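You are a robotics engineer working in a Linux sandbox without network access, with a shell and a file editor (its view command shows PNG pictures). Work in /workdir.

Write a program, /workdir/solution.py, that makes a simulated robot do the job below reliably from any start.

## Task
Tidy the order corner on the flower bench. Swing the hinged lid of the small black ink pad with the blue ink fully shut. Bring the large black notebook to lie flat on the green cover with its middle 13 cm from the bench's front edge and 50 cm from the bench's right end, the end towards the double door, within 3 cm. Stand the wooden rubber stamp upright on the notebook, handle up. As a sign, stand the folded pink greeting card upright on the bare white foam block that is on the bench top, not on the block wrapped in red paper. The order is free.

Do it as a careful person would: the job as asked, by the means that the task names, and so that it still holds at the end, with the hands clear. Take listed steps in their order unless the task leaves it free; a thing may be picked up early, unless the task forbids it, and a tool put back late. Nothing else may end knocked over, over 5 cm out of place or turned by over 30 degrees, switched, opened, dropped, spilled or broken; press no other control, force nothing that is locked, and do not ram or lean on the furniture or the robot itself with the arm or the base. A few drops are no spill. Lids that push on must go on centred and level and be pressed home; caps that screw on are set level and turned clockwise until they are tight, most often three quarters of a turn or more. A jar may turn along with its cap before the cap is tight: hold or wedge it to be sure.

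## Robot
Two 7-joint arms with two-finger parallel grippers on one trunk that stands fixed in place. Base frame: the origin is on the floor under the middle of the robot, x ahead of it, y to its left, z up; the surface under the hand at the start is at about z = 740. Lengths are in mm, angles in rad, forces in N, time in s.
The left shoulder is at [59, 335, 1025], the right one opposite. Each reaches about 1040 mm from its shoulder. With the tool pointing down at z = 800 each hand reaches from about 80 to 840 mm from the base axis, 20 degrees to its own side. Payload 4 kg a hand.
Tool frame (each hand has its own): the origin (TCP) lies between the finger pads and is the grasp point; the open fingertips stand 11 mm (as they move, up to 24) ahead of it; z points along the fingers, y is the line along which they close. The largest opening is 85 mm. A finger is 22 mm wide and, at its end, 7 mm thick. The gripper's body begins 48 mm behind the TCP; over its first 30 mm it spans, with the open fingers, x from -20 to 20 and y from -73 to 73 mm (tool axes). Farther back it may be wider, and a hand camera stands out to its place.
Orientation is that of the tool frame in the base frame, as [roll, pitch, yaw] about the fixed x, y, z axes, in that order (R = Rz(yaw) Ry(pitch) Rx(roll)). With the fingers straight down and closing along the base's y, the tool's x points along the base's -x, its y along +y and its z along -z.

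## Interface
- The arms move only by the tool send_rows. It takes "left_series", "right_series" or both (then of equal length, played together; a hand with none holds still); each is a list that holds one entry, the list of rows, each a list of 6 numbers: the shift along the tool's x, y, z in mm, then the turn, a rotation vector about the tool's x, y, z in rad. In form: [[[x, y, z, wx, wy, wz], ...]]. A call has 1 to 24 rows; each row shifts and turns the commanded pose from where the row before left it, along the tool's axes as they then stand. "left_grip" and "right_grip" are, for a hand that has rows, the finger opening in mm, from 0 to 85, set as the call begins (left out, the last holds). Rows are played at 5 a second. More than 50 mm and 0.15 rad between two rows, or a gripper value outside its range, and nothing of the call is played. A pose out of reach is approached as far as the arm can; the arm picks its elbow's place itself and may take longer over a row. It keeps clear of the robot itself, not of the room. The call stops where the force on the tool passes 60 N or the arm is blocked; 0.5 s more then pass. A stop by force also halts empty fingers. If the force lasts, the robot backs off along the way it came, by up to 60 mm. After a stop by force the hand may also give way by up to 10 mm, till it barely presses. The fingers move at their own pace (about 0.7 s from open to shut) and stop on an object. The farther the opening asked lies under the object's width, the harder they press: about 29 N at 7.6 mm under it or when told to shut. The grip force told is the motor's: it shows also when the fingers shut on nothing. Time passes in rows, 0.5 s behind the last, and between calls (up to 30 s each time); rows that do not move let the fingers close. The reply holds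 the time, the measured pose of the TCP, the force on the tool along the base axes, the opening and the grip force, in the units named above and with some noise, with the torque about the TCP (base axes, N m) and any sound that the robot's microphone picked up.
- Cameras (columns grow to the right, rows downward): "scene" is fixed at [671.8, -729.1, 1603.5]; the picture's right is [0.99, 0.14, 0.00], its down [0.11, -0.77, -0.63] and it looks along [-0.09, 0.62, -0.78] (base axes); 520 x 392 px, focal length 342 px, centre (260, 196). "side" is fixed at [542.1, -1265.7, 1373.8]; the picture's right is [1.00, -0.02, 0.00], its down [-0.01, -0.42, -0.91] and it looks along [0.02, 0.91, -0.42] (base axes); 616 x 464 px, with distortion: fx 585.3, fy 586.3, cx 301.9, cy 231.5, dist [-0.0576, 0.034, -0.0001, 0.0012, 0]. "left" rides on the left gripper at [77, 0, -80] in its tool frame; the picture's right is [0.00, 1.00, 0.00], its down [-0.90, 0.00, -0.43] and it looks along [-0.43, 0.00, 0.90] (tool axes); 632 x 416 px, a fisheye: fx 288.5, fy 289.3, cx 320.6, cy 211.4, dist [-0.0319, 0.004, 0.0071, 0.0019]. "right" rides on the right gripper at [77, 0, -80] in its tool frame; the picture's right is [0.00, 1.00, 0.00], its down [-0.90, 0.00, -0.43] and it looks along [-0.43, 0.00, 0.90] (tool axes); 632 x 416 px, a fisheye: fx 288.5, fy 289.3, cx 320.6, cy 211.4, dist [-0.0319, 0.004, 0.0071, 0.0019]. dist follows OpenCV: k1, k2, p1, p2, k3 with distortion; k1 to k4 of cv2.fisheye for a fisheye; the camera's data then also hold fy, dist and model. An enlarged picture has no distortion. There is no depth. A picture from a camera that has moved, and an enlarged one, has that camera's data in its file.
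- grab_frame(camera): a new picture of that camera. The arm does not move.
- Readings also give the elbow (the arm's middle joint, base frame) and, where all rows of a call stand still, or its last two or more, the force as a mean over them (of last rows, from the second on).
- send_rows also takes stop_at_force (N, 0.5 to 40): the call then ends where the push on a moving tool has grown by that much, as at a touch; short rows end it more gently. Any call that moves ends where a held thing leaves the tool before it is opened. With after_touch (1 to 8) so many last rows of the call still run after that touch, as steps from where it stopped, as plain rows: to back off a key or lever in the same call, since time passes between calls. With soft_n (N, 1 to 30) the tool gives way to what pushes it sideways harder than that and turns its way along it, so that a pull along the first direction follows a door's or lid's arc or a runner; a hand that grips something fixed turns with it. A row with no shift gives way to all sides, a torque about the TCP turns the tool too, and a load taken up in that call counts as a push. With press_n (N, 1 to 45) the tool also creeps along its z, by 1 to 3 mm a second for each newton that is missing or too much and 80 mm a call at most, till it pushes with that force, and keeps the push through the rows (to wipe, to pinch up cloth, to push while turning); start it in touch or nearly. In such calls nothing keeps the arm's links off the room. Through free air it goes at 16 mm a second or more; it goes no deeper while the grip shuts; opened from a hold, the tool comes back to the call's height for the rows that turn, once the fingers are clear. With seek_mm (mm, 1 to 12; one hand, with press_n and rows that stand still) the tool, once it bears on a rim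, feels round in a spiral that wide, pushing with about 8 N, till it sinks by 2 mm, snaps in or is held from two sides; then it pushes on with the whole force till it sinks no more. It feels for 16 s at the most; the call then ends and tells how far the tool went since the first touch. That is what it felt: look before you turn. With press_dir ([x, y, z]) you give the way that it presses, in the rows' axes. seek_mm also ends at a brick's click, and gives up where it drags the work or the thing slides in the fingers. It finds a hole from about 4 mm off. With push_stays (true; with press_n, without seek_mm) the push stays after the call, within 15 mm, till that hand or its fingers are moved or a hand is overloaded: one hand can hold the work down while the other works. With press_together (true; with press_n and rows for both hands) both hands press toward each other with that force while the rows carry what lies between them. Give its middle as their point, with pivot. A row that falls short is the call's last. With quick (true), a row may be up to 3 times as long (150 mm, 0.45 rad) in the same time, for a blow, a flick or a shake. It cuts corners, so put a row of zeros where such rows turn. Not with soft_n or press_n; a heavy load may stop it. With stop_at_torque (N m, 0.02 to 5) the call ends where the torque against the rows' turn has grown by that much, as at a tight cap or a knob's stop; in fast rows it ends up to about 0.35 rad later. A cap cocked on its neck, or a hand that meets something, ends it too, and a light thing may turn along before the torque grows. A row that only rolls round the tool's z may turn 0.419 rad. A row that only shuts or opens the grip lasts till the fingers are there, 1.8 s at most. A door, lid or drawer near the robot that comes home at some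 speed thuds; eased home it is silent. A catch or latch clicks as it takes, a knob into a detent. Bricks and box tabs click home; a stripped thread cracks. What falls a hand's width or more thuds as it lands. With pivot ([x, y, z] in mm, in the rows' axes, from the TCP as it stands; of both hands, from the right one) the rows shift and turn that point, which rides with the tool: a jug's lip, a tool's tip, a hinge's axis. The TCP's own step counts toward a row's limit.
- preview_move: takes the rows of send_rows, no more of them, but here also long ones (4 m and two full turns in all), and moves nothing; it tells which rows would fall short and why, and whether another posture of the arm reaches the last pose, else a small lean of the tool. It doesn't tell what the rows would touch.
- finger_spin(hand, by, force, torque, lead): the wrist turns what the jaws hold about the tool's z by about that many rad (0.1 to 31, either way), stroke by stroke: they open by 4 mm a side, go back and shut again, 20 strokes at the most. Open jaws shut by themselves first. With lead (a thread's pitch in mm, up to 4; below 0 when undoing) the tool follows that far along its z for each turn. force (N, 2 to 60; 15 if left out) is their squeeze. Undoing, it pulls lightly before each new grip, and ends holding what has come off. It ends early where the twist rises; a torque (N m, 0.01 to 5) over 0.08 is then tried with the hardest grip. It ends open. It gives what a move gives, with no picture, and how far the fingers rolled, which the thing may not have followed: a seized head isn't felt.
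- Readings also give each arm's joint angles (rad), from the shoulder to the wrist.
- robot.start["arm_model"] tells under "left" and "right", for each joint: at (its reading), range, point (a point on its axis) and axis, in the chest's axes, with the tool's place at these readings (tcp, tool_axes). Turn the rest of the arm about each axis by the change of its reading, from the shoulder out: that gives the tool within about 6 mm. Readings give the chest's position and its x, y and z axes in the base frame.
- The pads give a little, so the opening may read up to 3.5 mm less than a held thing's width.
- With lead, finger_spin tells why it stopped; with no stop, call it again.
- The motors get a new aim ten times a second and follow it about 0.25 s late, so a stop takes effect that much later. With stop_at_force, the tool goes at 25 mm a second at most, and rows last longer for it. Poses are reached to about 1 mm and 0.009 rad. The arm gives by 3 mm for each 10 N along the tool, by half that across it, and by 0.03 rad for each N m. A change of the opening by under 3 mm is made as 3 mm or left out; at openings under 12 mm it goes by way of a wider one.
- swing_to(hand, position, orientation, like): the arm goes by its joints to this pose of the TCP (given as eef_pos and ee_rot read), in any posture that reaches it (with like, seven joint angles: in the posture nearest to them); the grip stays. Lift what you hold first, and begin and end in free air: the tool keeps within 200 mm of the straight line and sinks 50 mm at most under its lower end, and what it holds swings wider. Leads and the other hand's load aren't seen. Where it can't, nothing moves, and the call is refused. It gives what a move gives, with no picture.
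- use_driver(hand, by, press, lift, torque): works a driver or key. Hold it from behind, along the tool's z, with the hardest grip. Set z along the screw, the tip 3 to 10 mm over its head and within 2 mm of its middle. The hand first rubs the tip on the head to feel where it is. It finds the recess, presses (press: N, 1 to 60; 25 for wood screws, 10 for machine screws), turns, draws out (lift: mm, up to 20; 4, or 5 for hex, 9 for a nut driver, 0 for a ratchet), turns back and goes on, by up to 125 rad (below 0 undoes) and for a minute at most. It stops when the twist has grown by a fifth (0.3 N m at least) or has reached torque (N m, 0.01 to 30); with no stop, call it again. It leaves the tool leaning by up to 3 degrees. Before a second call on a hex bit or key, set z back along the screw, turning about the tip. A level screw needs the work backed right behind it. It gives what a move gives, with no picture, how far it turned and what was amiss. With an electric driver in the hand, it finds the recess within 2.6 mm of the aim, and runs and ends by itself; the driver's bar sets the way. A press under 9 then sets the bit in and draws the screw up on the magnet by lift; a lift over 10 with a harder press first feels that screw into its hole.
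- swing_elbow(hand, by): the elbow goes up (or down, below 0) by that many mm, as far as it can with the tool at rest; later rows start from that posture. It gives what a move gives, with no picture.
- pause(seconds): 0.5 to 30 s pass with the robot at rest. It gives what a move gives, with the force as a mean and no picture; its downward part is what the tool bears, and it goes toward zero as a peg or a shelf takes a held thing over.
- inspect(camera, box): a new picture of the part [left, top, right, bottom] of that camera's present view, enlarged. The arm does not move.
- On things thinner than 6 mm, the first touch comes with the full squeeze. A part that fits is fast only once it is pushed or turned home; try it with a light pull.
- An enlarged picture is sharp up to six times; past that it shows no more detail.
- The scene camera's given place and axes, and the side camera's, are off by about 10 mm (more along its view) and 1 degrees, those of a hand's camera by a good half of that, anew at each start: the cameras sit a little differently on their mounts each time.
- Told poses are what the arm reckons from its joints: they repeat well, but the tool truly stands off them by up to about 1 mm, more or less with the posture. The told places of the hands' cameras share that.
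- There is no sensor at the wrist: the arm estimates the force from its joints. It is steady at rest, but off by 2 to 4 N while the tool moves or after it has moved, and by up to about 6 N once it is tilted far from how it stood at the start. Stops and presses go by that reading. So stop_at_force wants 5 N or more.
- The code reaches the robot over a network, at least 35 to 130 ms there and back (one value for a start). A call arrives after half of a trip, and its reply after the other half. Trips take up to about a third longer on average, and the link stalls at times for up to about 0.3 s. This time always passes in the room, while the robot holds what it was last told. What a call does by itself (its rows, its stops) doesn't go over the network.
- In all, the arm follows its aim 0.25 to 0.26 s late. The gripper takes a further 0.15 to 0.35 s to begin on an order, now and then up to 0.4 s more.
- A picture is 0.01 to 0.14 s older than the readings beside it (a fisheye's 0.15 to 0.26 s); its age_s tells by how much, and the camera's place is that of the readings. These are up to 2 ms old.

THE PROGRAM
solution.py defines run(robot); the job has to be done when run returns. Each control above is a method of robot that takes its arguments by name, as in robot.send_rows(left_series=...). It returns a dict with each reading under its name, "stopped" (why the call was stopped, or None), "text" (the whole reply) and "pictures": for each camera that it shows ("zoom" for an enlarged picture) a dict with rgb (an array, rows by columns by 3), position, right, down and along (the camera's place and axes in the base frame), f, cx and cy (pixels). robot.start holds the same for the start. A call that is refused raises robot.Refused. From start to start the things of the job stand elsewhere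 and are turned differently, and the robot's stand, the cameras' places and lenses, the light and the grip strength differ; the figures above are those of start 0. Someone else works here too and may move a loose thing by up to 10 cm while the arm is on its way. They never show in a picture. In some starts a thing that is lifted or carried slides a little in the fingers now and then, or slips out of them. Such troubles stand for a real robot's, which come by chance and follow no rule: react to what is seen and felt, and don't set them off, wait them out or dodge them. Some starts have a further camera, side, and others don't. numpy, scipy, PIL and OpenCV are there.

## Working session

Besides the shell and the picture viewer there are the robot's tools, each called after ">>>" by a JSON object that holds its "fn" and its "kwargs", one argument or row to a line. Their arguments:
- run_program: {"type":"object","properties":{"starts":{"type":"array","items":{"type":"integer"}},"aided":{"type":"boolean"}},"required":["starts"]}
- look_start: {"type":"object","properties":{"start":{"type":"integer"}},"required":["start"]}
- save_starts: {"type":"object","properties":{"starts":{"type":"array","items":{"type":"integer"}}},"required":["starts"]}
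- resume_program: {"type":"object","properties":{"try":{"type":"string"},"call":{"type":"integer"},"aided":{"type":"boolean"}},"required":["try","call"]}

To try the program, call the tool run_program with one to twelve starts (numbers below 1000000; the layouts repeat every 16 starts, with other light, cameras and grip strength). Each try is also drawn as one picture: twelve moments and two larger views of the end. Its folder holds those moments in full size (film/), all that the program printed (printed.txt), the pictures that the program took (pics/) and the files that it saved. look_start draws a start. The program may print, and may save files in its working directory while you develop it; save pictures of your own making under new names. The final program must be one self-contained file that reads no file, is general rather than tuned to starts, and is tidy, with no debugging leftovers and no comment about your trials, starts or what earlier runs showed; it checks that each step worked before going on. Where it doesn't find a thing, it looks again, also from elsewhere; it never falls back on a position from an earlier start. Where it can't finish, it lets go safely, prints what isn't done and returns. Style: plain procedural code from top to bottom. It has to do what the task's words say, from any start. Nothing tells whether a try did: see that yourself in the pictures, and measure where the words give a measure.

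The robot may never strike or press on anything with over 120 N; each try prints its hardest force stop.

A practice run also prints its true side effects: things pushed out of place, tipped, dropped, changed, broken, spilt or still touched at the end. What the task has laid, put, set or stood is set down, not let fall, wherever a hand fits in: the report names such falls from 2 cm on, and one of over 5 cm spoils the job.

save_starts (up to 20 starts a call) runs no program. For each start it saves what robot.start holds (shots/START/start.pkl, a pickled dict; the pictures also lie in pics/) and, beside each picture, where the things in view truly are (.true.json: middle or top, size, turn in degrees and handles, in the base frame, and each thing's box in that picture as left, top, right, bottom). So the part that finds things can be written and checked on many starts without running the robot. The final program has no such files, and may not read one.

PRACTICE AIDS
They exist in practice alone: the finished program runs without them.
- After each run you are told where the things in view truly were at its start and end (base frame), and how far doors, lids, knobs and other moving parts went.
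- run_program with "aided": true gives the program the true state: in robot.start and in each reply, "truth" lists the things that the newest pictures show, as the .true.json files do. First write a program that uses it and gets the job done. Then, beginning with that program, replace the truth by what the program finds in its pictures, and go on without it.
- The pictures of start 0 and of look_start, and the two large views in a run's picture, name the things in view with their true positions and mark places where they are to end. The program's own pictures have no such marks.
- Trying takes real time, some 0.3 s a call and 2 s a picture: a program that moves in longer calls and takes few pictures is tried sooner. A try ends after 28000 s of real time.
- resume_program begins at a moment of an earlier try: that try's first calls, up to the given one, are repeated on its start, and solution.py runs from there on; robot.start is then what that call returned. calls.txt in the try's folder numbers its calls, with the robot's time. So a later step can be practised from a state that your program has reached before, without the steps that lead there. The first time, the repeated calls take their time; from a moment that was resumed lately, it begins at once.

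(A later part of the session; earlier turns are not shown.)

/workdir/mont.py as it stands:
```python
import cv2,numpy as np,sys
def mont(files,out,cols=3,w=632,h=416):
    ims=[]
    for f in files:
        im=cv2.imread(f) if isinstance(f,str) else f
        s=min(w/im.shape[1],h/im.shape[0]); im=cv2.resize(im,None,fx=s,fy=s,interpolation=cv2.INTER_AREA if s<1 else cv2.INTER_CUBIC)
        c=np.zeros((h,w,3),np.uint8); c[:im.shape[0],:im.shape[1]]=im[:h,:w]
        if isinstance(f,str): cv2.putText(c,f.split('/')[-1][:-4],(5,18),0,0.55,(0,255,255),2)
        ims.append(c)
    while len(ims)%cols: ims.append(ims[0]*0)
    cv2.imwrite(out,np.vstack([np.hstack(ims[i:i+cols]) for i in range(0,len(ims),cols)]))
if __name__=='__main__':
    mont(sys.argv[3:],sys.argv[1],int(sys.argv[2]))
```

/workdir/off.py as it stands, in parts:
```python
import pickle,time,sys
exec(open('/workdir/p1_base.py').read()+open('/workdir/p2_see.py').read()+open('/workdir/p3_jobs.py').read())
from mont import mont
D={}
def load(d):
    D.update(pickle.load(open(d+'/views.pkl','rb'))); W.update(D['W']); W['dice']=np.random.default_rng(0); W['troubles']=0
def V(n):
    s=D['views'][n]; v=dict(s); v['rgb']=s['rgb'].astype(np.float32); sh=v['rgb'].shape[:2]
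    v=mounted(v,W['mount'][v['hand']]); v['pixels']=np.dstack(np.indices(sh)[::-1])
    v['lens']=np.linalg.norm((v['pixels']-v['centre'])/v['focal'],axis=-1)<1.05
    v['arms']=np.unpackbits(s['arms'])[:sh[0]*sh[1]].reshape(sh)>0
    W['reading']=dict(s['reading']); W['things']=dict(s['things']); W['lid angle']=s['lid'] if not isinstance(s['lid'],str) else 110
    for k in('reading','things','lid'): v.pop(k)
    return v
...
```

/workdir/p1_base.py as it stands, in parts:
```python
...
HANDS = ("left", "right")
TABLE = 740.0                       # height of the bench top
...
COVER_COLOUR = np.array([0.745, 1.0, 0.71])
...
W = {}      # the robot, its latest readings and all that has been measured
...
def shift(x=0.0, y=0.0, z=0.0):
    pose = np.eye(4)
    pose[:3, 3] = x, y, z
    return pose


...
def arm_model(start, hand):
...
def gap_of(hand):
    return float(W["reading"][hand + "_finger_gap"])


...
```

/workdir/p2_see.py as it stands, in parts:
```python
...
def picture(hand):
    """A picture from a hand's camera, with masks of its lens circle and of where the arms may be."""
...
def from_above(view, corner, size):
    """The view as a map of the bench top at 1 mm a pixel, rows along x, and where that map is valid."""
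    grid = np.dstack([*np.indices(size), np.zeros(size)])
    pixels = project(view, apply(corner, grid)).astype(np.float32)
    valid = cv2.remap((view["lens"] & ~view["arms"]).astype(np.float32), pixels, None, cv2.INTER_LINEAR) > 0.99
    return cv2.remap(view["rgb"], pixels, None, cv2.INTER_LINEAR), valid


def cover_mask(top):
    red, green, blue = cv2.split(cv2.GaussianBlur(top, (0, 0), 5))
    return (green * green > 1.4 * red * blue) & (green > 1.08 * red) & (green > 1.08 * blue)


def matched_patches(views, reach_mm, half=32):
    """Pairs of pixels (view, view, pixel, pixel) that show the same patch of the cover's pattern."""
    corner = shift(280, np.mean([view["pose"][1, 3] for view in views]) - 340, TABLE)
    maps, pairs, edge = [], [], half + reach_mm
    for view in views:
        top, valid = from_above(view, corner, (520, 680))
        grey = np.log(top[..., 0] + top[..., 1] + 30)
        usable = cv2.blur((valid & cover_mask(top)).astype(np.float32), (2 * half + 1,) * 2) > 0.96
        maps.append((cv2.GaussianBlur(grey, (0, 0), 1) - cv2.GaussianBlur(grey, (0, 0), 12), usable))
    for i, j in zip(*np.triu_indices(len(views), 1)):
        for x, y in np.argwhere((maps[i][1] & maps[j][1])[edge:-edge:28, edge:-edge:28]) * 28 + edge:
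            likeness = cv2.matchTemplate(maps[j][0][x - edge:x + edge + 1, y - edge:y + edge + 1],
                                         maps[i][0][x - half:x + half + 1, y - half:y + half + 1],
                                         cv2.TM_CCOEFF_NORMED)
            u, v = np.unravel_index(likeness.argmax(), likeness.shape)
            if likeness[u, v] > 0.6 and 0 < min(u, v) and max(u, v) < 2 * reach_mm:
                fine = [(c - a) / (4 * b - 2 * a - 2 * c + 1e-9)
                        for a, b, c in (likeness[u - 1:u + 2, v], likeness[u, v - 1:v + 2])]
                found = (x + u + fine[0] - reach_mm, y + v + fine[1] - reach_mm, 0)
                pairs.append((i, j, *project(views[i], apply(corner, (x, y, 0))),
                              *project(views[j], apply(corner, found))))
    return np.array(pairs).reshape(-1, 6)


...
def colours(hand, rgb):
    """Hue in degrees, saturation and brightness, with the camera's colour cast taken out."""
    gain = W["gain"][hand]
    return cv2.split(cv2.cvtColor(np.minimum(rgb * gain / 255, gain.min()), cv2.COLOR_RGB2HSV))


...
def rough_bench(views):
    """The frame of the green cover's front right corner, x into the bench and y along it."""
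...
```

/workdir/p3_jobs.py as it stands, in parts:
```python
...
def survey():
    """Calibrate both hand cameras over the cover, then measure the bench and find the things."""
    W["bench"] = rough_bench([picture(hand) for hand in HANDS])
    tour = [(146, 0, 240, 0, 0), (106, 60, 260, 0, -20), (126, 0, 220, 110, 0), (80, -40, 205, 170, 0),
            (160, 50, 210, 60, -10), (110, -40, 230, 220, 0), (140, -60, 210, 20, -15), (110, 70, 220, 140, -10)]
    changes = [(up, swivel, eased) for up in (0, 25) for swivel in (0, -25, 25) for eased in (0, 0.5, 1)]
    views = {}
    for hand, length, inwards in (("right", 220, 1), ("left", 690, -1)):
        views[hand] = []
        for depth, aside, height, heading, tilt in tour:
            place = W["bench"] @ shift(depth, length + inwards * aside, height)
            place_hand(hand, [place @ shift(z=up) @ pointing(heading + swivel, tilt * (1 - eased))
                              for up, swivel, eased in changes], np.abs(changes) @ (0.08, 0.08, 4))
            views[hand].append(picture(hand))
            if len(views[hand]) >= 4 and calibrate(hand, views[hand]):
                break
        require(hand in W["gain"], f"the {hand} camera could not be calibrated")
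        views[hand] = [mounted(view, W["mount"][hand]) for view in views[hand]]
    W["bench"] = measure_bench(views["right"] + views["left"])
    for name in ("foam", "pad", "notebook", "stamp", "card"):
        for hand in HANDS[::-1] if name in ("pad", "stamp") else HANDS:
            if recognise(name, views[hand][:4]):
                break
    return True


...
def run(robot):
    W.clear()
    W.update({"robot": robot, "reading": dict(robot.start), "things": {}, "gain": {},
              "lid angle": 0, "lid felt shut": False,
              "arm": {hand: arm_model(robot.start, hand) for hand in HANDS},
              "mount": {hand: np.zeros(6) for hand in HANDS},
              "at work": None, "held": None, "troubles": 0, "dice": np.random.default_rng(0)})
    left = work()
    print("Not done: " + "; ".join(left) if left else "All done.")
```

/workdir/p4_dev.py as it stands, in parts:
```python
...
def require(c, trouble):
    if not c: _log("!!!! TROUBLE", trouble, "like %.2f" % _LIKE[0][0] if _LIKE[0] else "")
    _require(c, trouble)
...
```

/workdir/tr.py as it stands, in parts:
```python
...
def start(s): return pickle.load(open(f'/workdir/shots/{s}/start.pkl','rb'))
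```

View /workdir/v/a.png

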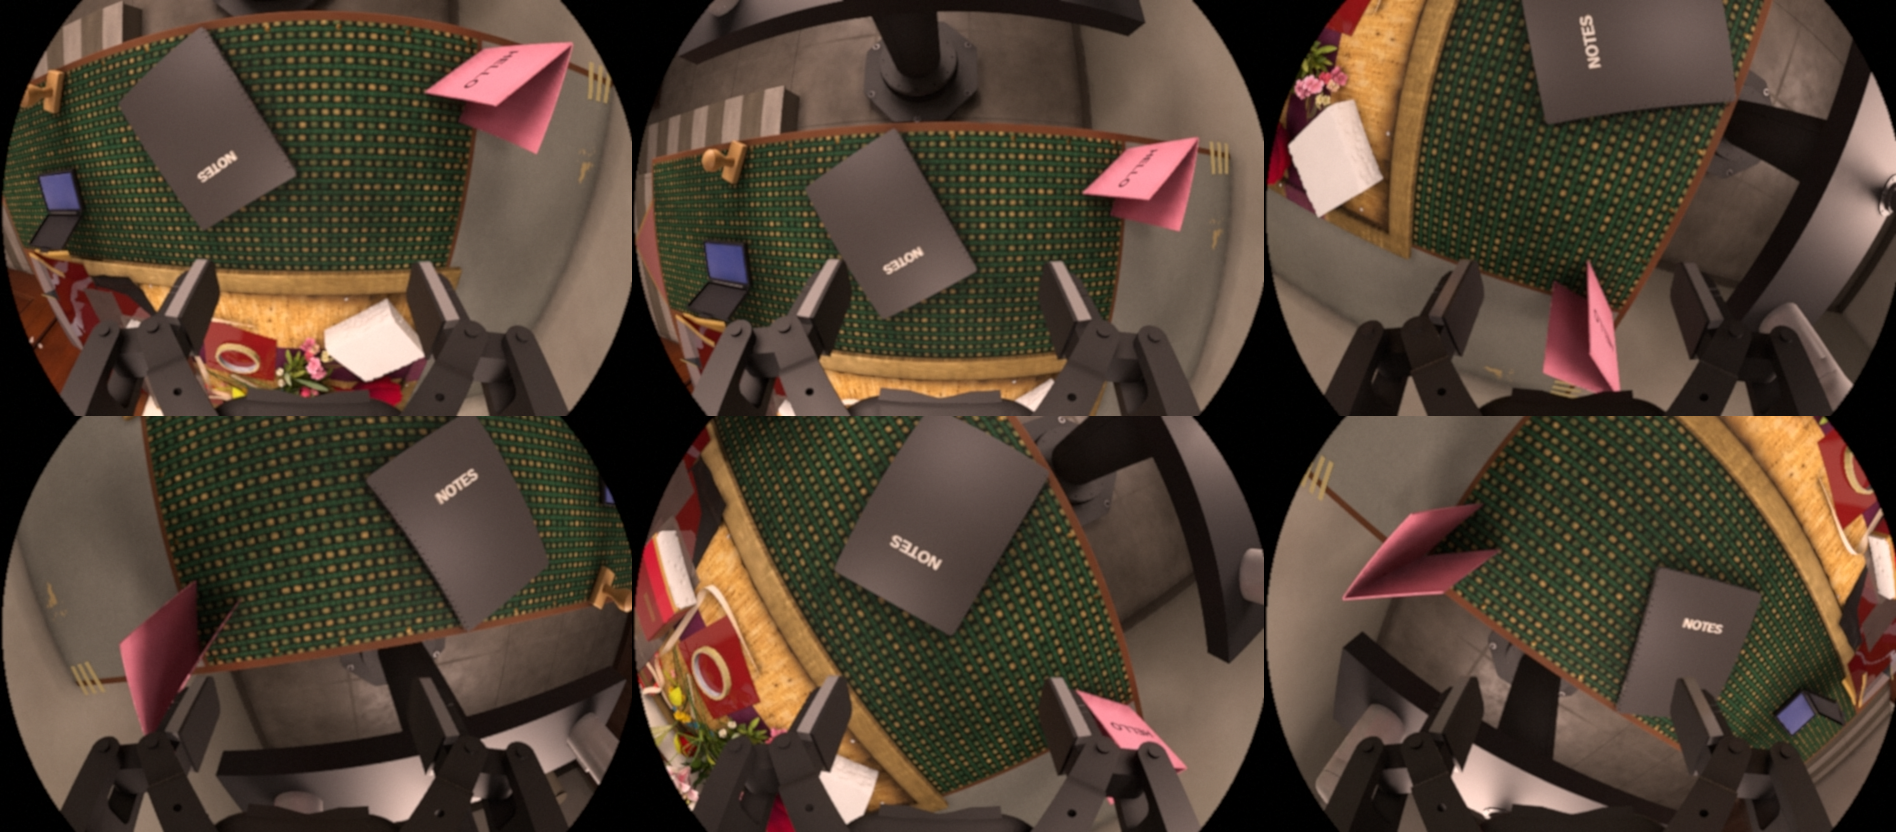

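```bash
cd /workdir && cat > t_cal2.py <<'E'
from off import *
import glob
load('runs/021_start225')
W['mount']['left']=np.zeros(6)
for i in (2,3,6,7,8,9):
    v=V(i)
    corner=shift(280,v['pose'][1,3]-340,TABLE)
    top,valid=from_above(v,corner,(520,680))
    b=cv2.GaussianBlur(top,(0,0),5)
    x,y=int(398+260-280),340
    patch=b[x-25:x+25,y-60:y+60].reshape(-1,3)
    print(i,v['hand'],cover_mask(top)[valid].mean().round(2),np.median(patch,axis=0).round(1),(np.median(patch,axis=0)/np.median(patch,axis=0)[1]).round(2))
G=[]
for d in sorted(glob.glob('runs/0[12]*')):
    try: w=pickle.load(open(d+'/views.pkl','rb'))['W']
    except Exception as e: continue
    for h,g in w.get('gain',{}).items(): G.append((d[5:],h,(COVER_COLOUR/g)))
a=np.array([g for _,_,g in G]); print(len(a))
print('r/g',np.percentile(a[:,0],[0,2,10,50,90,98,100]).round(2)); print('b/g',np.percentile(a[:,2],[0,2,10,50,90,98,100]).round(2))
print('gg/rb',np.percentile(1/(a[:,0]*a[:,2]),[0,2,10,50,90,98,100]).round(2))
for d,h,g in sorted(G,key=lambda e:-e[2][0])[:6]: print(d,h,g.round(2))
for d,h,g in sorted(G,key=lambda e:-e[2][2])[:6]: print(d,h,g.round(2))
E
OMP_NUM_THREADS=1 python3 t_cal2.py; cat t_shots.py
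```

```text
2 right 0.45 [56.5 59.3 57.1] [0.95 1.   0.96]
3 right 0.36 [59.2 58.6 61.4] [1.01 1.   1.05]
6 left 0.16 [58.6 60.9 39.6] [0.96 1.   0.65]
7 left 0.14 [58.6 61.  39.7] [0.96 1.   0.65]
8 left 0.14 [51.  54.2 35.1] [0.94 1.   0.65]
9 left 0.13 [0.3 0.4 0.2] [0.92 1.   0.66]
126
r/g [0.46 0.69 0.72 0.76 0.8  0.82 0.82]
b/g [0.61 0.64 0.65 0.7  0.75 0.78 0.89]
gg/rb [1.67 1.7  1.78 1.9  1.99 2.05 2.47]
021_start222 right [0.82 1.   0.63]
010_start108 right [0.82 1.   0.68]
010_start108 left [0.82 1.   0.72]
014_start113 left [0.82 1.   0.66]
015_start211 right [0.81 1.   0.73]
021_start231 right [0.81 1.   0.61]
015_start210 right [0.46 1.   0.89]
015_start208 left [0.75 1.   0.79]
015_start204 left [0.76 1.   0.79]
010_start106 right [0.72 1.   0.78]
014_start106 right [0.74 1.   0.78]
013_start106 right [0.74 1.   0.78]
# detection in the start pictures of the saved starts
import sys,re,glob,os,json
from multiprocessing import Pool
exec(open('/workdir/off.py').read().split("if __name__")[0])
N={"card":"greeting card","stamp":"rubber stamp","notebook":"notebook","foam":"foam block","ink":"ink pad"}
class Fake:
    def __init__(s,st): s.st=st
    def grab_frame(s,camera): return {"pictures":s.st["pictures"]}
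def one(d):
    st=pickle.load(open(d+'/start.pkl','rb')); out=[]
    W.clear(); W.update({"robot":Fake(st),"reading":dict(st),"things":{},"gain":{},"lid angle":0,"arm":{h:arm_model(st,h) for h in HANDS},"mount":{h:np.zeros(6) for h in HANDS}})
    T={t['name']:t for c in('scene','left','right') for t in (lambda j:j if isinstance(j,list) else j['things'])(json.load(open(d+f'/pics/000_{c}.true.json')))}
    c=T['green bench cover']['top']; W['bench']=shift(c[0]-130,c[1]-456,740)
    vs={h:picture(h) for h in HANDS}; rb=rough_bench(list(vs.values())); out.append(('bench',d,'-',1,(rb-W['bench'])[:2,3],heading_of(rb),0,0))
    for h,v in vs.items():
        top,valid=from_above(v,W['bench'],(300,900)); m=cv2.erode((cover_mask(top)&valid).astype(np.uint8),np.ones((21,21)))>0
        C=cv2.blur(top,(21,21))[m]; W['gain'][h]=(COVER_COLOUR/np.median(C/C[:,1:2],axis=0)).astype(np.float32); lev=np.median(C[:,1])
        for name in N:
            t=T[N[name]]; ctr=np.array(t['centre'],float); px=project(v,ctr)
            if not(40<px[0]<592 and 25<px[1]<390) or v['arms'][int(px[1]),int(px[0])] or np.linalg.norm((px-v['centre'])/v['focal'])>0.85: continue
            p,l=detect(name,[v])
            e=np.full(2,999.) if p is None else (apply(p,(9.5,11.3,0)) if name=='card' else p[:3,3])[:2]-ctr[:2]
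            val=cv2.blur(colours(h,v['rgb'])[2],(7,7))[int(px[1]),int(px[0])]
            out.append((name,d,h,l,e,0,lev,val))
    return out
if __name__=='__main__':
    with Pool(2) as p: R=[x for o in p.map(one,sorted(glob.glob('shots/*')),1) for x in o]
    pickle.dump(R,open('shots.pkl','wb'))
    for g in ['bench']+list(N):
        r=[x for x in R if x[0]==g]; l=np.array([x[3] for x in r]); e=np.array([np.linalg.norm(x[4]) for x in r])
        print(g,len(r),'like',np.percentile(l,[0,5,50]).round(2),'err',np.percentile(e,[50,95,100]).round(),'val',np.percentile([x[7] for x in r],[0,5,50,100]).round(2))
        print('   ',[(x[1][6:],x[2][0],round(float(x[3]),2),int(np.linalg.norm(x[4])),int(x[6])) for x in sorted(r,key=lambda x:x[3]-np.linalg.norm(x[4])/200)[:6]])
    print('bench turn',np.percentile([x[5] for x in R if x[0]=='bench'],[0,50,100]).round(1), np.percentile([x[4] for x in R if x[0]=='bench'],[0,50,100],axis=0).round())
```

```bash
cd /workdir && cat > t_cal3.py <<'E'
from off import *
import glob,json
class Fake:
    def __init__(s,st): s.st=st
    def grab_frame(s,camera): return {"pictures":s.st["pictures"]}
R=[]
def stats(tag,v,bench):
    top,valid=from_above(v,bench,(320,900)); b=cv2.GaussianBlur(top,(0,0),5)+1
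    valid[:30]=False; valid[:,:30]=False
    c=np.median((b/b[...,1:2])[valid],axis=0)
    own=cv2.blur(v['rgb'],(5,5))[370:410,100:540].reshape(-1,3); m=v['arms'][370:410,100:540].ravel()
    reg=np.zeros(v['lens'].shape,bool); reg[372:410,100:170]=True; reg[372:410,470:540]=True
    f=cv2.blur(v['rgb'],(5,5))[reg]+.5; f=np.median(f/f[:,1:2],axis=0)
    R.append((tag,v['hand'],c,f,np.median(b[valid][:,1])))
for d in sorted(glob.glob('runs/01[05]*')+glob.glob('runs/02*')):
    try: load(d)
    except Exception as e: continue
    bench=W['bench']; W['mount']={h:np.zeros(6) for h in HANDS}
    for i in (0,1): stats(d[5:],V(i),bench)
for d in sorted(glob.glob('shots/*')):
    st=pickle.load(open(d+'/start.pkl','rb'))
    W.clear(); W.update({"robot":Fake(st),"reading":dict(st),"things":{},"gain":{},"lid angle":0,"arm":{h:arm_model(st,h) for h in HANDS},"mount":{h:np.zeros(6) for h in HANDS}})
    T={t['name']:t for c in('scene','left','right') for t in (lambda j:j if isinstance(j,list) else j['things'])(json.load(open(d+f'/pics/000_{c}.true.json')))}
    c=T['green bench cover']['top']; bench=shift(c[0]-130,c[1]-456,740)
    for h in HANDS: stats(d,picture(h),bench)
c=np.array([r[2] for r in R]); f=np.array([r[3] for r in R]); print(len(R))
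P=[0,1,5,50,95,99,100]
for k,n in((0,'r'),(2,'b')):
    print(n,'cover',np.percentile(c[:,k],P).round(2),'finger',np.percentile(f[:,k],P).round(2),'ratio',np.percentile(c[:,k]/f[:,k],P).round(2))
print('level',np.percentile([r[4] for r in R],P).round())
for r in sorted(R,key=lambda r:-np.abs(np.log(r[2]/COVER_COLOUR)).max())[:12]: print(r[0],r[1],r[2].round(2),r[3].round(2),round(r[4]))
print([(r[0],r[1],r[2].round(2)) for r in R if '225' in r[0] or '210' in r[0]])
E
OMP_NUM_THREADS=1 python3 t_cal3.py
```

```text
288
r cover [0.48 0.72 0.74 0.8  0.86 0.88 0.99] finger [0.6  0.91 0.95 1.03 1.11 1.18 1.26] ratio [0.72 0.73 0.74 0.78 0.8  0.81 0.82]
b cover [0.63 0.63 0.65 0.71 0.76 0.78 0.92] finger [0.86 0.87 0.91 0.99 1.07 1.1  1.29] ratio [0.67 0.68 0.69 0.71 0.75 0.76 0.77]
level [43. 48. 50. 61. 78. 87. 91.]
015_start210 right [0.48 1.   0.92] [0.6  1.   1.29] 63
021_start225 left [0.99 1.   0.63] [1.26 1.   0.87] 62
shots/1070 left [0.89 1.   0.63] [1.18 1.   0.91] 50
shots/1035 right [0.89 1.   0.65] [1.2  1.   0.86] 57
021_start222 right [0.88 1.   0.65] [1.11 1.   0.91] 73
shots/1076 left [0.88 1.   0.67] [1.13 1.   0.91] 69
shots/1067 right [0.88 1.   0.66] [1.16 1.   0.9 ] 68
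shots/1046 left [0.87 1.   0.68] [1.08 1.   0.96] 69
shots/1056 right [0.87 1.   0.63] [1.12 1.   0.9 ] 55
shots/1000 left [0.87 1.   0.65] [1.13 1.   0.88] 62
shots/1069 right [0.87 1.   0.65] [1.12 1.   0.91] 64
shots/1057 right [0.87 1.   0.65] [1.09 1.   0.91] 77
[('015_start210', 'left', array([0.78, 1.  , 0.72], dtype=float32)), ('015_start210', 'right', array([0.48, 1.  , 0.92], dtype=float32)), ('021_start225', 'left', array([0.99, 1.  , 0.63], dtype=float32)), ('021_start225', 'right', array([0.81, 1.  , 0.7 ], dtype=float32))]
```

```bash
cd /workdir && cp p2_see.py old/p2_see_021.py && cp p3_jobs.py old/p3_jobs_021.py && python3 - <<'E'
s=open('p2_see.py').read()
s=s.replace('''def cover_mask(top):
    red, green, blue = cv2.split(cv2.GaussianBlur(top, (0, 0), 5))
''','''def grey_balance(view):
    """Colour gains that turn the gripper, which fills the bottom of the picture, grey."""
    gripper = view["arms"] & view["lens"] & (view["pixels"][..., 1] > 0.9 * len(view["rgb"]))
    seen = cv2.blur(view["rgb"], (5, 5))[gripper] + 1
    return np.median(seen[:, 1:2] / seen, axis=0)


def cover_mask(hand, top):
    red, green, blue = cv2.split(cv2.GaussianBlur(top * W["gain"][hand], (0, 0), 5))
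''')
s=s.replace('(valid & cover_mask(top)).astype','(valid & cover_mask(view["hand"], top)).astype')
s=s.replace('(valid & cover_mask(top))','(valid & cover_mask(view["hand"], top))')
s=s.replace('''    gain = W["gain"][hand]
    return cv2.split(cv2.cvtColor(np.minimum(rgb * gain / 255, gain.min()), cv2.COLOR_RGB2HSV))
''','''    balanced = rgb * W["gain"][hand] / 255
    hue, saturation, _ = cv2.split(cv2.cvtColor(np.minimum(balanced, W["gain"][hand].min()), cv2.COLOR_RGB2HSV))
    return hue, saturation, balanced.max(axis=-1)
''')
open('p2_see.py','w').write(s)
s=open('p3_jobs.py').read()
s=s.replace('''    W["bench"] = rough_bench([picture(hand) for hand in HANDS])
''','''    first = [picture(hand) for hand in HANDS]
    W["gain"] = {view["hand"]: grey_balance(view) for view in first}
    W["bench"] = rough_bench(first)
''')
s=s.replace('''                break
        require(hand in W["gain"], f"the {hand} camera could not be calibrated")
''','''                break
        else:
            raise RuntimeError(f"the {hand} camera could not be calibrated")
''')
s=s.replace('''"things": {}, "gain": {},
              "lid angle": 0, "lid felt shut": False,
''','''"things": {}, "lid angle": 0, "lid felt shut": False,
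''')
open('p3_jobs.py','w').write(s)
E
grep -n "cover_mask\|gain" p2_see.py p3_jobs.py; du -sh shots runs; df -h /workdir | tail -1
```

```text
p2_see.py:62:    """Colour gains that turn the gripper, which fills the bottom of the picture, grey."""
p2_see.py:68:def cover_mask(hand, top):
p2_see.py:69:    red, green, blue = cv2.split(cv2.GaussianBlur(top * W["gain"][hand], (0, 0), 5))
p2_see.py:80:        usable = cv2.blur((valid & cover_mask(view["hand"], top)).astype(np.float32), (2 * half + 1,) * 2) > 0.96
p2_see.py:120:    W["gain"][hand] = (COVER_COLOUR / np.median([c / c[1] for c in colours], axis=0)).astype(np.float32)
p2_see.py:127:    balanced = rgb * W["gain"][hand] / 255
p2_see.py:128:    hue, saturation, _ = cv2.split(cv2.cvtColor(np.minimum(balanced, W["gain"][hand].min()), cv2.COLOR_RGB2HSV))
p2_see.py:142:        green = green | (valid & cover_mask(view["hand"], top))
p3_jobs.py:74:    W["gain"] = {view["hand"]: grey_balance(view) for view in first}
431M	shots
9.3G	runs
/dev/vda        252G   12G   70G  14% /
```

>>> {"fn": "save_starts", "kwargs": {
  "starts": [1080,1081,1082,1083,1084,1085,1086,1087,1088,1089,1090,1091,1092,1093,1094,1095,1096,1097,1098,1099]
}}

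```text
shots/1080: start.pkl, pics/000_scene.true.json, pics/000_right.true.json, pics/000_left.true.json, pics/000_side.true.json
shots/1081: start.pkl, pics/000_scene.true.json, pics/000_right.true.json, pics/000_left.true.json, pics/000_side.true.json
shots/1082: start.pkl, pics/000_scene.true.json, pics/000_right.true.json, pics/000_left.true.json, pics/000_side.true.json
shots/1083: start.pkl, pics/000_scene.true.json, pics/000_right.true.json, pics/000_left.true.json, pics/000_side.true.json
shots/1084: start.pkl, pics/000_scene.true.json, pics/000_right.true.json, pics/000_left.true.json, pics/000_side.true.json
shots/1085: start.pkl, pics/000_scene.true.json, pics/000_right.true.json, pics/000_left.true.json, pics/000_side.true.json
shots/1086: start.pkl, pics/000_scene.true.json, pics/000_right.true.json, pics/000_left.true.json, pics/000_side.true.json
shots/1087: start.pkl, pics/000_scene.true.json, pics/000_right.true.json, pics/000_left.true.json, pics/000_side.true.json
shots/1088: start.pkl, pics/000_scene.true.json, pics/000_right.true.json, pics/000_left.true.json, pics/000_side.true.json
shots/1089: start.pkl, pics/000_scene.true.json, pics/000_right.true.json, pics/000_left.true.json, pics/000_side.true.json
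shots/1090: start.pkl, pics/000_scene.true.json, pics/000_right.true.json, pics/000_left.true.json, pics/000_side.true.json
shots/1091: start.pkl, pics/000_scene.true.json, pics/000_right.true.json, pics/000_left.true.json, pics/000_side.true.json
shots/1092: start.pkl, pics/000_scene.true.json, pics/000_right.true.json, pics/000_left.true.json, pics/000_side.true.json
shots/1093: start.pkl, pics/000_scene.true.json, pics/000_right.true.json, pics/000_left.true.json, pics/000_side.true.json
shots/1094: start.pkl, pics/000_scene.true.json, pics/000_right.true.json, pics/000_left.true.json, pics/000_side.true.json
shots/1095: start.pkl, pics/000_scene.true.json, pics/000_right.true.json, pics/000_left.true.json, pics/000_side.true.json
shots/1096: start.pkl, pics/000_scene.true.json, pics/000_right.true.json, pics/000_left.true.json, pics/000_side.true.json
shots/1097: start.pkl, pics/000_scene.true.json, pics/000_right.true.json, pics/000_left.true.json, pics/000_side.true.json
shots/1098: start.pkl, pics/000_scene.true.json, pics/000_right.true.json, pics/000_left.true.json, pics/000_side.true.json
shots/1099: start.pkl, pics/000_scene.true.json, pics/000_right.true.json, pics/000_left.true.json, pics/000_side.true.json
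```

>>> {"fn": "save_starts", "kwargs": {
  "starts": [1100,1101,1102,1103,1104,1105,1106,1107,1108,1109,1110,1111,1112,1113,1114,1115,1116,1117,1118,1119]
}}

```text
shots/1100: start.pkl, pics/000_scene.true.json, pics/000_right.true.json, pics/000_left.true.json, pics/000_side.true.json
shots/1101: start.pkl, pics/000_scene.true.json, pics/000_right.true.json, pics/000_left.true.json, pics/000_side.true.json
shots/1102: start.pkl, pics/000_scene.true.json, pics/000_right.true.json, pics/000_left.true.json, pics/000_side.true.json
shots/1103: start.pkl, pics/000_scene.true.json, pics/000_right.true.json, pics/000_left.true.json, pics/000_side.true.json
shots/1104: start.pkl, pics/000_scene.true.json, pics/000_right.true.json, pics/000_left.true.json, pics/000_side.true.json
shots/1105: start.pkl, pics/000_scene.true.json, pics/000_right.true.json, pics/000_left.true.json, pics/000_side.true.json
shots/1106: start.pkl, pics/000_scene.true.json, pics/000_right.true.json, pics/000_left.true.json, pics/000_side.true.json
shots/1107: start.pkl, pics/000_scene.true.json, pics/000_right.true.json, pics/000_left.true.json, pics/000_side.true.json
shots/1108: start.pkl, pics/000_scene.true.json, pics/000_right.true.json, pics/000_left.true.json, pics/000_side.true.json
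shots/1109: start.pkl, pics/000_scene.true.json, pics/000_right.true.json, pics/000_left.true.json, pics/000_side.true.json
shots/1110: start.pkl, pics/000_scene.true.json, pics/000_right.true.json, pics/000_left.true.json, pics/000_side.true.json
shots/1111: start.pkl, pics/000_scene.true.json, pics/000_right.true.json, pics/000_left.true.json, pics/000_side.true.json
shots/1112: start.pkl, pics/000_scene.true.json, pics/000_right.true.json, pics/000_left.true.json, pics/000_side.true.json
shots/1113: start.pkl, pics/000_scene.true.json, pics/000_right.true.json, pics/000_left.true.json, pics/000_side.true.json
shots/1114: start.pkl, pics/000_scene.true.json, pics/000_right.true.json, pics/000_left.true.json, pics/000_side.true.json
shots/1115: start.pkl, pics/000_scene.true.json, pics/000_right.true.json, pics/000_left.true.json, pics/000_side.true.json
shots/1116: start.pkl, pics/000_scene.true.json, pics/000_right.true.json, pics/000_left.true.json, pics/000_side.true.json
shots/1117: start.pkl, pics/000_scene.true.json, pics/000_right.true.json, pics/000_left.true.json, pics/000_side.true.json
shots/1118: start.pkl, pics/000_scene.true.json, pics/000_right.true.json, pics/000_left.true.json, pics/000_side.true.json
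shots/1119: start.pkl, pics/000_scene.true.json, pics/000_right.true.json, pics/000_left.true.json, pics/000_side.true.json
```

>>> {"fn": "save_starts", "kwargs": {
  "starts": [1120,1121,1122,1123,1124,1125,1126,1127,1128,1129,1130,1131,1132,1133,1134,1135,1136,1137,1138,1139]
}}

```text
shots/1120: start.pkl, pics/000_scene.true.json, pics/000_right.true.json, pics/000_left.true.json, pics/000_side.true.json
shots/1121: start.pkl, pics/000_scene.true.json, pics/000_right.true.json, pics/000_left.true.json, pics/000_side.true.json
shots/1122: start.pkl, pics/000_scene.true.json, pics/000_right.true.json, pics/000_left.true.json, pics/000_side.true.json
shots/1123: start.pkl, pics/000_scene.true.json, pics/000_right.true.json, pics/000_left.true.json, pics/000_side.true.json
shots/1124: start.pkl, pics/000_scene.true.json, pics/000_right.true.json, pics/000_left.true.json, pics/000_side.true.json
shots/1125: start.pkl, pics/000_scene.true.json, pics/000_right.true.json, pics/000_left.true.json, pics/000_side.true.json
shots/1126: start.pkl, pics/000_scene.true.json, pics/000_right.true.json, pics/000_left.true.json, pics/000_side.true.json
shots/1127: start.pkl, pics/000_scene.true.json, pics/000_right.true.json, pics/000_left.true.json, pics/000_side.true.json
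shots/1128: start.pkl, pics/000_scene.true.json, pics/000_right.true.json, pics/000_left.true.json, pics/000_side.true.json
shots/1129: start.pkl, pics/000_scene.true.json, pics/000_right.true.json, pics/000_left.true.json, pics/000_side.true.json
shots/1130: start.pkl, pics/000_scene.true.json, pics/000_right.true.json, pics/000_left.true.json, pics/000_side.true.json
shots/1131: start.pkl, pics/000_scene.true.json, pics/000_right.true.json, pics/000_left.true.json, pics/000_side.true.json
shots/1132: start.pkl, pics/000_scene.true.json, pics/000_right.true.json, pics/000_left.true.json, pics/000_side.true.json
shots/1133: start.pkl, pics/000_scene.true.json, pics/000_right.true.json, pics/000_left.true.json, pics/000_side.true.json
shots/1134: start.pkl, pics/000_scene.true.json, pics/000_right.true.json, pics/000_left.true.json, pics/000_side.true.json
shots/1135: start.pkl, pics/000_scene.true.json, pics/000_right.true.json, pics/000_left.true.json, pics/000_side.true.json
shots/1136: start.pkl, pics/000_scene.true.json, pics/000_right.true.json, pics/000_left.true.json, pics/000_side.true.json
shots/1137: start.pkl, pics/000_scene.true.json, pics/000_right.true.json, pics/000_left.true.json, pics/000_side.true.json
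shots/1138: start.pkl, pics/000_scene.true.json, pics/000_right.true.json, pics/000_left.true.json, pics/000_side.true.json
shots/1139: start.pkl, pics/000_scene.true.json, pics/000_right.true.json, pics/000_left.true.json, pics/000_side.true.json
```

>>> {"fn": "save_starts", "kwargs": {
  "starts": [1140,1141,1142,1143,1144,1145,1146,1147,1148,1149,1150,1151,1152,1153,1154,1155,1156,1157,1158,1159]
}}

```text
shots/1140: start.pkl, pics/000_scene.true.json, pics/000_right.true.json, pics/000_left.true.json, pics/000_side.true.json
shots/1141: start.pkl, pics/000_scene.true.json, pics/000_right.true.json, pics/000_left.true.json, pics/000_side.true.json
shots/1142: start.pkl, pics/000_scene.true.json, pics/000_right.true.json, pics/000_left.true.json, pics/000_side.true.json
shots/1143: start.pkl, pics/000_scene.true.json, pics/000_right.true.json, pics/000_left.true.json, pics/000_side.true.json
shots/1144: start.pkl, pics/000_scene.true.json, pics/000_right.true.json, pics/000_left.true.json, pics/000_side.true.json
shots/1145: start.pkl, pics/000_scene.true.json, pics/000_right.true.json, pics/000_left.true.json, pics/000_side.true.json
shots/1146: start.pkl, pics/000_scene.true.json, pics/000_right.true.json, pics/000_left.true.json, pics/000_side.true.json
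shots/1147: start.pkl, pics/000_scene.true.json, pics/000_right.true.json, pics/000_left.true.json, pics/000_side.true.json
shots/1148: start.pkl, pics/000_scene.true.json, pics/000_right.true.json, pics/000_left.true.json, pics/000_side.true.json
shots/1149: start.pkl, pics/000_scene.true.json, pics/000_right.true.json, pics/000_left.true.json, pics/000_side.true.json
shots/1150: start.pkl, pics/000_scene.true.json, pics/000_right.true.json, pics/000_left.true.json, pics/000_side.true.json
shots/1151: start.pkl, pics/000_scene.true.json, pics/000_right.true.json, pics/000_left.true.json, pics/000_side.true.json
shots/1152: start.pkl, pics/000_scene.true.json, pics/000_right.true.json, pics/000_left.true.json, pics/000_side.true.json
shots/1153: start.pkl, pics/000_scene.true.json, pics/000_right.true.json, pics/000_left.true.json, pics/000_side.true.json
shots/1154: start.pkl, pics/000_scene.true.json, pics/000_right.true.json, pics/000_left.true.json, pics/000_side.true.json
shots/1155: start.pkl, pics/000_scene.true.json, pics/000_right.true.json, pics/000_left.true.json, pics/000_side.true.json
shots/1156: start.pkl, pics/000_scene.true.json, pics/000_right.true.json, pics/000_left.true.json, pics/000_side.true.json
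shots/1157: start.pkl, pics/000_scene.true.json, pics/000_right.true.json, pics/000_left.true.json, pics/000_side.true.json
shots/1158: start.pkl, pics/000_scene.true.json, pics/000_right.true.json, pics/000_left.true.json, pics/000_side.true.json
shots/1159: start.pkl, pics/000_scene.true.json, pics/000_right.true.json, pics/000_left.true.json, pics/000_side.true.json
```

>>> {"fn": "save_starts", "kwargs": {
  "starts": [1160,1161,1162,1163,1164,1165,1166,1167,1168,1169,1170,1171,1172,1173,1174,1175,1176,1177,1178,1179]
}}

```text
shots/1160: start.pkl, pics/000_scene.true.json, pics/000_right.true.json, pics/000_left.true.json, pics/000_side.true.json
shots/1161: start.pkl, pics/000_scene.true.json, pics/000_right.true.json, pics/000_left.true.json, pics/000_side.true.json
shots/1162: start.pkl, pics/000_scene.true.json, pics/000_right.true.json, pics/000_left.true.json, pics/000_side.true.json
shots/1163: start.pkl, pics/000_scene.true.json, pics/000_right.true.json, pics/000_left.true.json, pics/000_side.true.json
shots/1164: start.pkl, pics/000_scene.true.json, pics/000_right.true.json, pics/000_left.true.json, pics/000_side.true.json
shots/1165: start.pkl, pics/000_scene.true.json, pics/000_right.true.json, pics/000_left.true.json, pics/000_side.true.json
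shots/1166: start.pkl, pics/000_scene.true.json, pics/000_right.true.json, pics/000_left.true.json, pics/000_side.true.json
shots/1167: start.pkl, pics/000_scene.true.json, pics/000_right.true.json, pics/000_left.true.json, pics/000_side.true.json
shots/1168: start.pkl, pics/000_scene.true.json, pics/000_right.true.json, pics/000_left.true.json, pics/000_side.true.json
shots/1169: start.pkl, pics/000_scene.true.json, pics/000_right.true.json, pics/000_left.true.json, pics/000_side.true.json
shots/1170: start.pkl, pics/000_scene.true.json, pics/000_right.true.json, pics/000_left.true.json, pics/000_side.true.json
shots/1171: start.pkl, pics/000_scene.true.json, pics/000_right.true.json, pics/000_left.true.json, pics/000_side.true.json
shots/1172: start.pkl, pics/000_scene.true.json, pics/000_right.true.json, pics/000_left.true.json, pics/000_side.true.json
shots/1173: start.pkl, pics/000_scene.true.json, pics/000_right.true.json, pics/000_left.true.json, pics/000_side.true.json
shots/1174: start.pkl, pics/000_scene.true.json, pics/000_right.true.json, pics/000_left.true.json, pics/000_side.true.json
shots/1175: start.pkl, pics/000_scene.true.json, pics/000_right.true.json, pics/000_left.true.json, pics/000_side.true.json
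shots/1176: start.pkl, pics/000_scene.true.json, pics/000_right.true.json, pics/000_left.true.json, pics/000_side.true.json
shots/1177: start.pkl, pics/000_scene.true.json, pics/000_right.true.json, pics/000_left.true.json, pics/000_side.true.json
shots/1178: start.pkl, pics/000_scene.true.json, pics/000_right.true.json, pics/000_left.true.json, pics/000_side.true.json
shots/1179: start.pkl, pics/000_scene.true.json, pics/000_right.true.json, pics/000_left.true.json, pics/000_side.true.json
```

>>> {"fn": "save_starts", "kwargs": {
  "starts": [1180,1181,1182,1183,1184,1185,1186,1187,1188,1189,1190,1191,1192,1193,1194,1195,1196,1197,1198,1199]
}}

```text
shots/1180: start.pkl, pics/000_scene.true.json, pics/000_right.true.json, pics/000_left.true.json, pics/000_side.true.json
shots/1181: start.pkl, pics/000_scene.true.json, pics/000_right.true.json, pics/000_left.true.json, pics/000_side.true.json
shots/1182: start.pkl, pics/000_scene.true.json, pics/000_right.true.json, pics/000_left.true.json, pics/000_side.true.json
shots/1183: start.pkl, pics/000_scene.true.json, pics/000_right.true.json, pics/000_left.true.json, pics/000_side.true.json
shots/1184: start.pkl, pics/000_scene.true.json, pics/000_right.true.json, pics/000_left.true.json, pics/000_side.true.json
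shots/1185: start.pkl, pics/000_scene.true.json, pics/000_right.true.json, pics/000_left.true.json, pics/000_side.true.json
shots/1186: start.pkl, pics/000_scene.true.json, pics/000_right.true.json, pics/000_left.true.json, pics/000_side.true.json
shots/1187: start.pkl, pics/000_scene.true.json, pics/000_right.true.json, pics/000_left.true.json, pics/000_side.true.json
shots/1188: start.pkl, pics/000_scene.true.json, pics/000_right.true.json, pics/000_left.true.json, pics/000_side.true.json
shots/1189: start.pkl, pics/000_scene.true.json, pics/000_right.true.json, pics/000_left.true.json, pics/000_side.true.json
shots/1190: start.pkl, pics/000_scene.true.json, pics/000_right.true.json, pics/000_left.true.json, pics/000_side.true.json
shots/1191: start.pkl, pics/000_scene.true.json, pics/000_right.true.json, pics/000_left.true.json, pics/000_side.true.json
shots/1192: start.pkl, pics/000_scene.true.json, pics/000_right.true.json, pics/000_left.true.json, pics/000_side.true.json
shots/1193: start.pkl, pics/000_scene.true.json, pics/000_right.true.json, pics/000_left.true.json, pics/000_side.true.json
shots/1194: start.pkl, pics/000_scene.true.json, pics/000_right.true.json, pics/000_left.true.json, pics/000_side.true.json
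shots/1195: start.pkl, pics/000_scene.true.json, pics/000_right.true.json, pics/000_left.true.json, pics/000_side.true.json
shots/1196: start.pkl, pics/000_scene.true.json, pics/000_right.true.json, pics/000_left.true.json, pics/000_side.true.json
shots/1197: start.pkl, pics/000_scene.true.json, pics/000_right.true.json, pics/000_left.true.json, pics/000_side.true.json
shots/1198: start.pkl, pics/000_scene.true.json, pics/000_right.true.json, pics/000_left.true.json, pics/000_side.true.json
shots/1199: start.pkl, pics/000_scene.true.json, pics/000_right.true.json, pics/000_left.true.json, pics/000_side.true.json
```

```bash
cd /workdir && cat > t_tail.py <<'E'
from off import *
import glob,json
from multiprocessing import Pool
class Fake:
    def __init__(s,st): s.st=st
    def grab_frame(s,camera): return {"pictures":s.st["pictures"]}
def one(d):
    st=pickle.load(open(d+'/start.pkl','rb')); out=[]
    W.clear(); W.update({"robot":Fake(st),"reading":dict(st),"things":{},"gain":{},"lid angle":0,"arm":{h:arm_model(st,h) for h in HANDS},"mount":{h:np.zeros(6) for h in HANDS}})
    T={t['name']:t for c in('scene','left','right') for t in (lambda j:j if isinstance(j,list) else j['things'])(json.load(open(d+f'/pics/000_{c}.true.json')))}
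    c=T['green bench cover']['top']; bench=shift(c[0]-130,c[1]-456,740)
    for h in HANDS:
        v=picture(h); g=W['gain'][h]=grey_balance(v)
        top,valid=from_above(v,bench,(320,900)); valid[:30]=False; valid[:,:30]=False
        m=cv2.erode((cover_mask(h,top)&valid).astype(np.uint8),np.ones((21,21)))>0
        C=cv2.blur(top,(21,21))[m]; c=np.median(C/C[:,1:2],axis=0)
        G=top[...,1]; con=np.median(np.abs(G-cv2.blur(G,(21,21)))[m])/np.median(C[:,1])
        y=v['rgb'][385:410,110:160,1]; noise=(y-cv2.GaussianBlur(y,(0,0),1.5)); noise=np.median(np.abs(noise))
        out.append((d[6:],h[0],*c[[0,2]],*(c*g)[[0,2]],np.median(C[:,1]),con,noise,m.sum()/valid.sum(),v['rgb'].shape[0],v['rgb'].shape[1],v['focal'][0],gap_of(h)))
    return out
if __name__=='__main__':
    with Pool(2) as p: R=[x for o in p.map(one,sorted(glob.glob('shots/*')),4) for x in o]
    a=np.array([r[2:] for r in R],float); print(len(R))
    for k,n in enumerate('r b r_bal b_bal level contrast noise share rows cols f gap'.split()):
        o=np.argsort(a[:,k]); print(n,np.percentile(a[:,k],[0,1,5,50,95,99,100]).round(2),[R[i][0]+R[i][1] for i in o[:3]],[R[i][0]+R[i][1] for i in o[-3:]])
E
OMP_NUM_THREADS=1 python3 t_tail.py
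```

```text
432
r [0.63 0.69 0.72 0.78 0.83 0.86 0.89] ['1075l', '1101l', '1097r'] ['1149l', '1196r', '1178l']
b [0.61 0.62 0.63 0.69 0.75 0.76 0.79] ['1070l', '1185l', '1137l'] ['1121l', '1026l', '1194l']
r_bal [0.68 0.7  0.71 0.75 0.78 0.78 0.79] ['1155r', '1187r', '1165r'] ['1013r', '1009l', '1178l']
b_bal [0.64 0.67 0.68 0.71 0.74 0.75 0.76] ['1013r', '1000l', '1156r'] ['1022r', '1196l', '1093l']
level [43.5  47.34 49.7  59.53 77.39 85.01 88.85] ['1052r', '1075r', '1136r'] ['1178r', '1079r', '1094r']
contrast [0.08 0.08 0.09 0.12 0.16 0.17 0.17] ['1091r', '1112l', '1114r'] ['1133l', '1102r', '1173r']
noise [0.6  0.66 0.77 1.27 1.97 2.28 2.59] ['7r', '1017r', '1023l'] ['1125r', '1178l', '1133l']
share [0.52 0.55 0.57 0.62 0.66 0.67 0.69] ['1135l', '1013r', '1023l'] ['1130r', '1098r', '1189r']
rows [416. 416. 416. 416. 416. 416. 416.] ['0l', '0r', '1l'] ['8r', '9l', '9r']
cols [632. 632. 632. 632. 632. 632. 632.] ['0l', '0r', '1l'] ['8r', '9l', '9r']
f [288.5 288.5 288.5 288.5 288.5 288.5 288.5] ['0l', '0r', '1l'] ['8r', '9l', '9r']
gap [85.  85.  85.  85.2 85.3 85.3 85.3] ['7r', '7l', '1181l'] ['1088r', '1197l', '1020r']
```

```bash
cd /workdir && cat > t_drift.py <<'E'
from off import *
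import glob
from PIL import Image
def fing(rgb):
    reg=np.zeros(rgb.shape[:2],bool); reg[402:414,250:390]=True
    f=cv2.blur(rgb.astype(np.float32),(5,5))[reg]+.5; return np.r_[np.median(f/f[:,1:2],axis=0)[[0,2]],np.median(f[:,1])]
for d,h in (('runs/021_start225','left'),('runs/015_start210','right')):
    fs=sorted(glob.glob(f'{d}/pics/*_{h}.png'))
    print(d,[ (f.split('/')[-1][:3],fing(np.array(Image.open(f).convert('RGB'))).round(2).tolist()) for f in fs[:3]+fs[-2:]])
worst=[]
for d in sorted(glob.glob('runs/01[05]*')+glob.glob('runs/02*')):
    try: vs=pickle.load(open(d+'/views.pkl','rb'))['views']
    except Exception: continue
    for h in HANDS:
        a=np.array([fing(v['rgb']) for v in vs if v['hand']==h]); 
        worst.append((np.abs(np.log(a[:,:2]/np.median(a[:,:2],axis=0))).max().round(2),d,h,np.log(np.median(a[:5,:2],axis=0)/np.median(a[-5:,:2],axis=0)).round(2)))
for w in sorted(worst,key=lambda w:-w[0])[:5]: print(w)
for w in sorted(worst,key=lambda w:-np.abs(w[3]).max())[:5]: print(w)
E
OMP_NUM_THREADS=1 python3 t_drift.py
```

```text
runs/021_start225 [('000', [1.2200000286102295, 0.9100000262260437, 56.720001220703125]), ('001', [1.2200000286102295, 0.9100000262260437, 55.36000061035156]), ('024', [1.2200000286102295, 0.9100000262260437, 53.86000061035156]), ('333', [1.2100000381469727, 0.9200000166893005, 71.58000183105469]), ('337', [1.3300000429153442, 0.8500000238418579, 31.040000915527344])]
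runs/015_start210 [('000', [0.6299999952316284, 1.2799999713897705, 43.86000061035156]), ('002', [0.6299999952316284, 1.2799999713897705, 44.41999816894531]), ('007', [0.6399999856948853, 1.2899999618530273, 41.900001525878906]), ('219', [0.6299999952316284, 1.2000000476837158, 33.36000061035156]), ('222', [0.6299999952316284, 1.2100000381469727, 34.099998474121094])]
(np.float32(0.78), 'runs/015_start202', 'right', array([-0.06,  0.38], dtype=float32))
(np.float32(0.71), 'runs/015_start205', 'right', array([-0.04,  0.09], dtype=float32))
(np.float32(0.69), 'runs/020_start220', 'right', array([0.2 , 0.07], dtype=float32))
(np.float32(0.68), 'runs/010_start106', 'right', array([0.01, 0.29], dtype=float32))
(np.float32(0.59), 'runs/021_start230', 'right', array([0.12, 0.03], dtype=float32))
(np.float32(0.51), 'runs/015_start201', 'left', array([ 0.1 , -0.44], dtype=float32))
(np.float32(0.78), 'runs/015_start202', 'right', array([-0.06,  0.38], dtype=float32))
(np.float32(0.36), 'runs/010_start105', 'right', array([0.08, 0.3 ], dtype=float32))
(np.float32(0.68), 'runs/010_start106', 'right', array([0.01, 0.29], dtype=float32))
(np.float32(0.46), 'runs/015_start203', 'left', array([ 0.11, -0.28], dtype=float32))
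```

```bash
cd /workdir && cat > t_drift.py <<'E'
from off import *
import glob
from multiprocessing import Pool
def one(d):
    try: load(d)
    except Exception: return []
    if len(W['gain'])<2: return []
    A={h:[] for h in HANDS}
    for i in range(0,len(D['views']),2):
        v=V(i); top,valid=from_above(v,W['bench'],(320,900)); valid[:30]=False; valid[:,:30]=False
        b=cv2.blur(top,(21,21))+.5; valid=cv2.erode(valid.astype(np.uint8),np.ones((21,21)))>0
        valid&=(b[...,1]**2>1.3*b[...,0]*b[...,2])
        if valid.sum()<30000: continue
        c=np.median((b/b[...,1:2])[valid],axis=0)*W['gain'][v['hand']]/COVER_COLOUR
        A[v['hand']].append((c[0],c[2],np.median(b[valid][:,1])))
    return [(d,h,np.abs(np.log(np.array(a)[:,:2])).max().round(2),np.array(a)[:,2].min().round(),np.array(a)[:,2].max().round()) for h,a in A.items() if a]
if __name__=='__main__':
    with Pool(2) as p: R=[x for o in p.map(one,sorted(glob.glob('runs/01[05]*')+glob.glob('runs/02*')),1) for x in o]
    for r in sorted(R,key=lambda r:-r[2])[:5]: print(*r)
    print(np.percentile([r[3] for r in R],[0,5,50]),np.percentile([r[4] for r in R],[50,95,100]))
E
OMP_NUM_THREADS=1 python3 t_drift.py
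```

```text
runs/015_start205 right 0.11 60.0 69.0
runs/020_start212 right 0.1 39.0 51.0
runs/020_start200 left 0.09 54.0 82.0
runs/020_start221 right 0.09 48.0 66.0
runs/010_start101 right 0.08 51.0 67.0
[38.   42.55 52.5 ] [67.  82.9 86. ]
```

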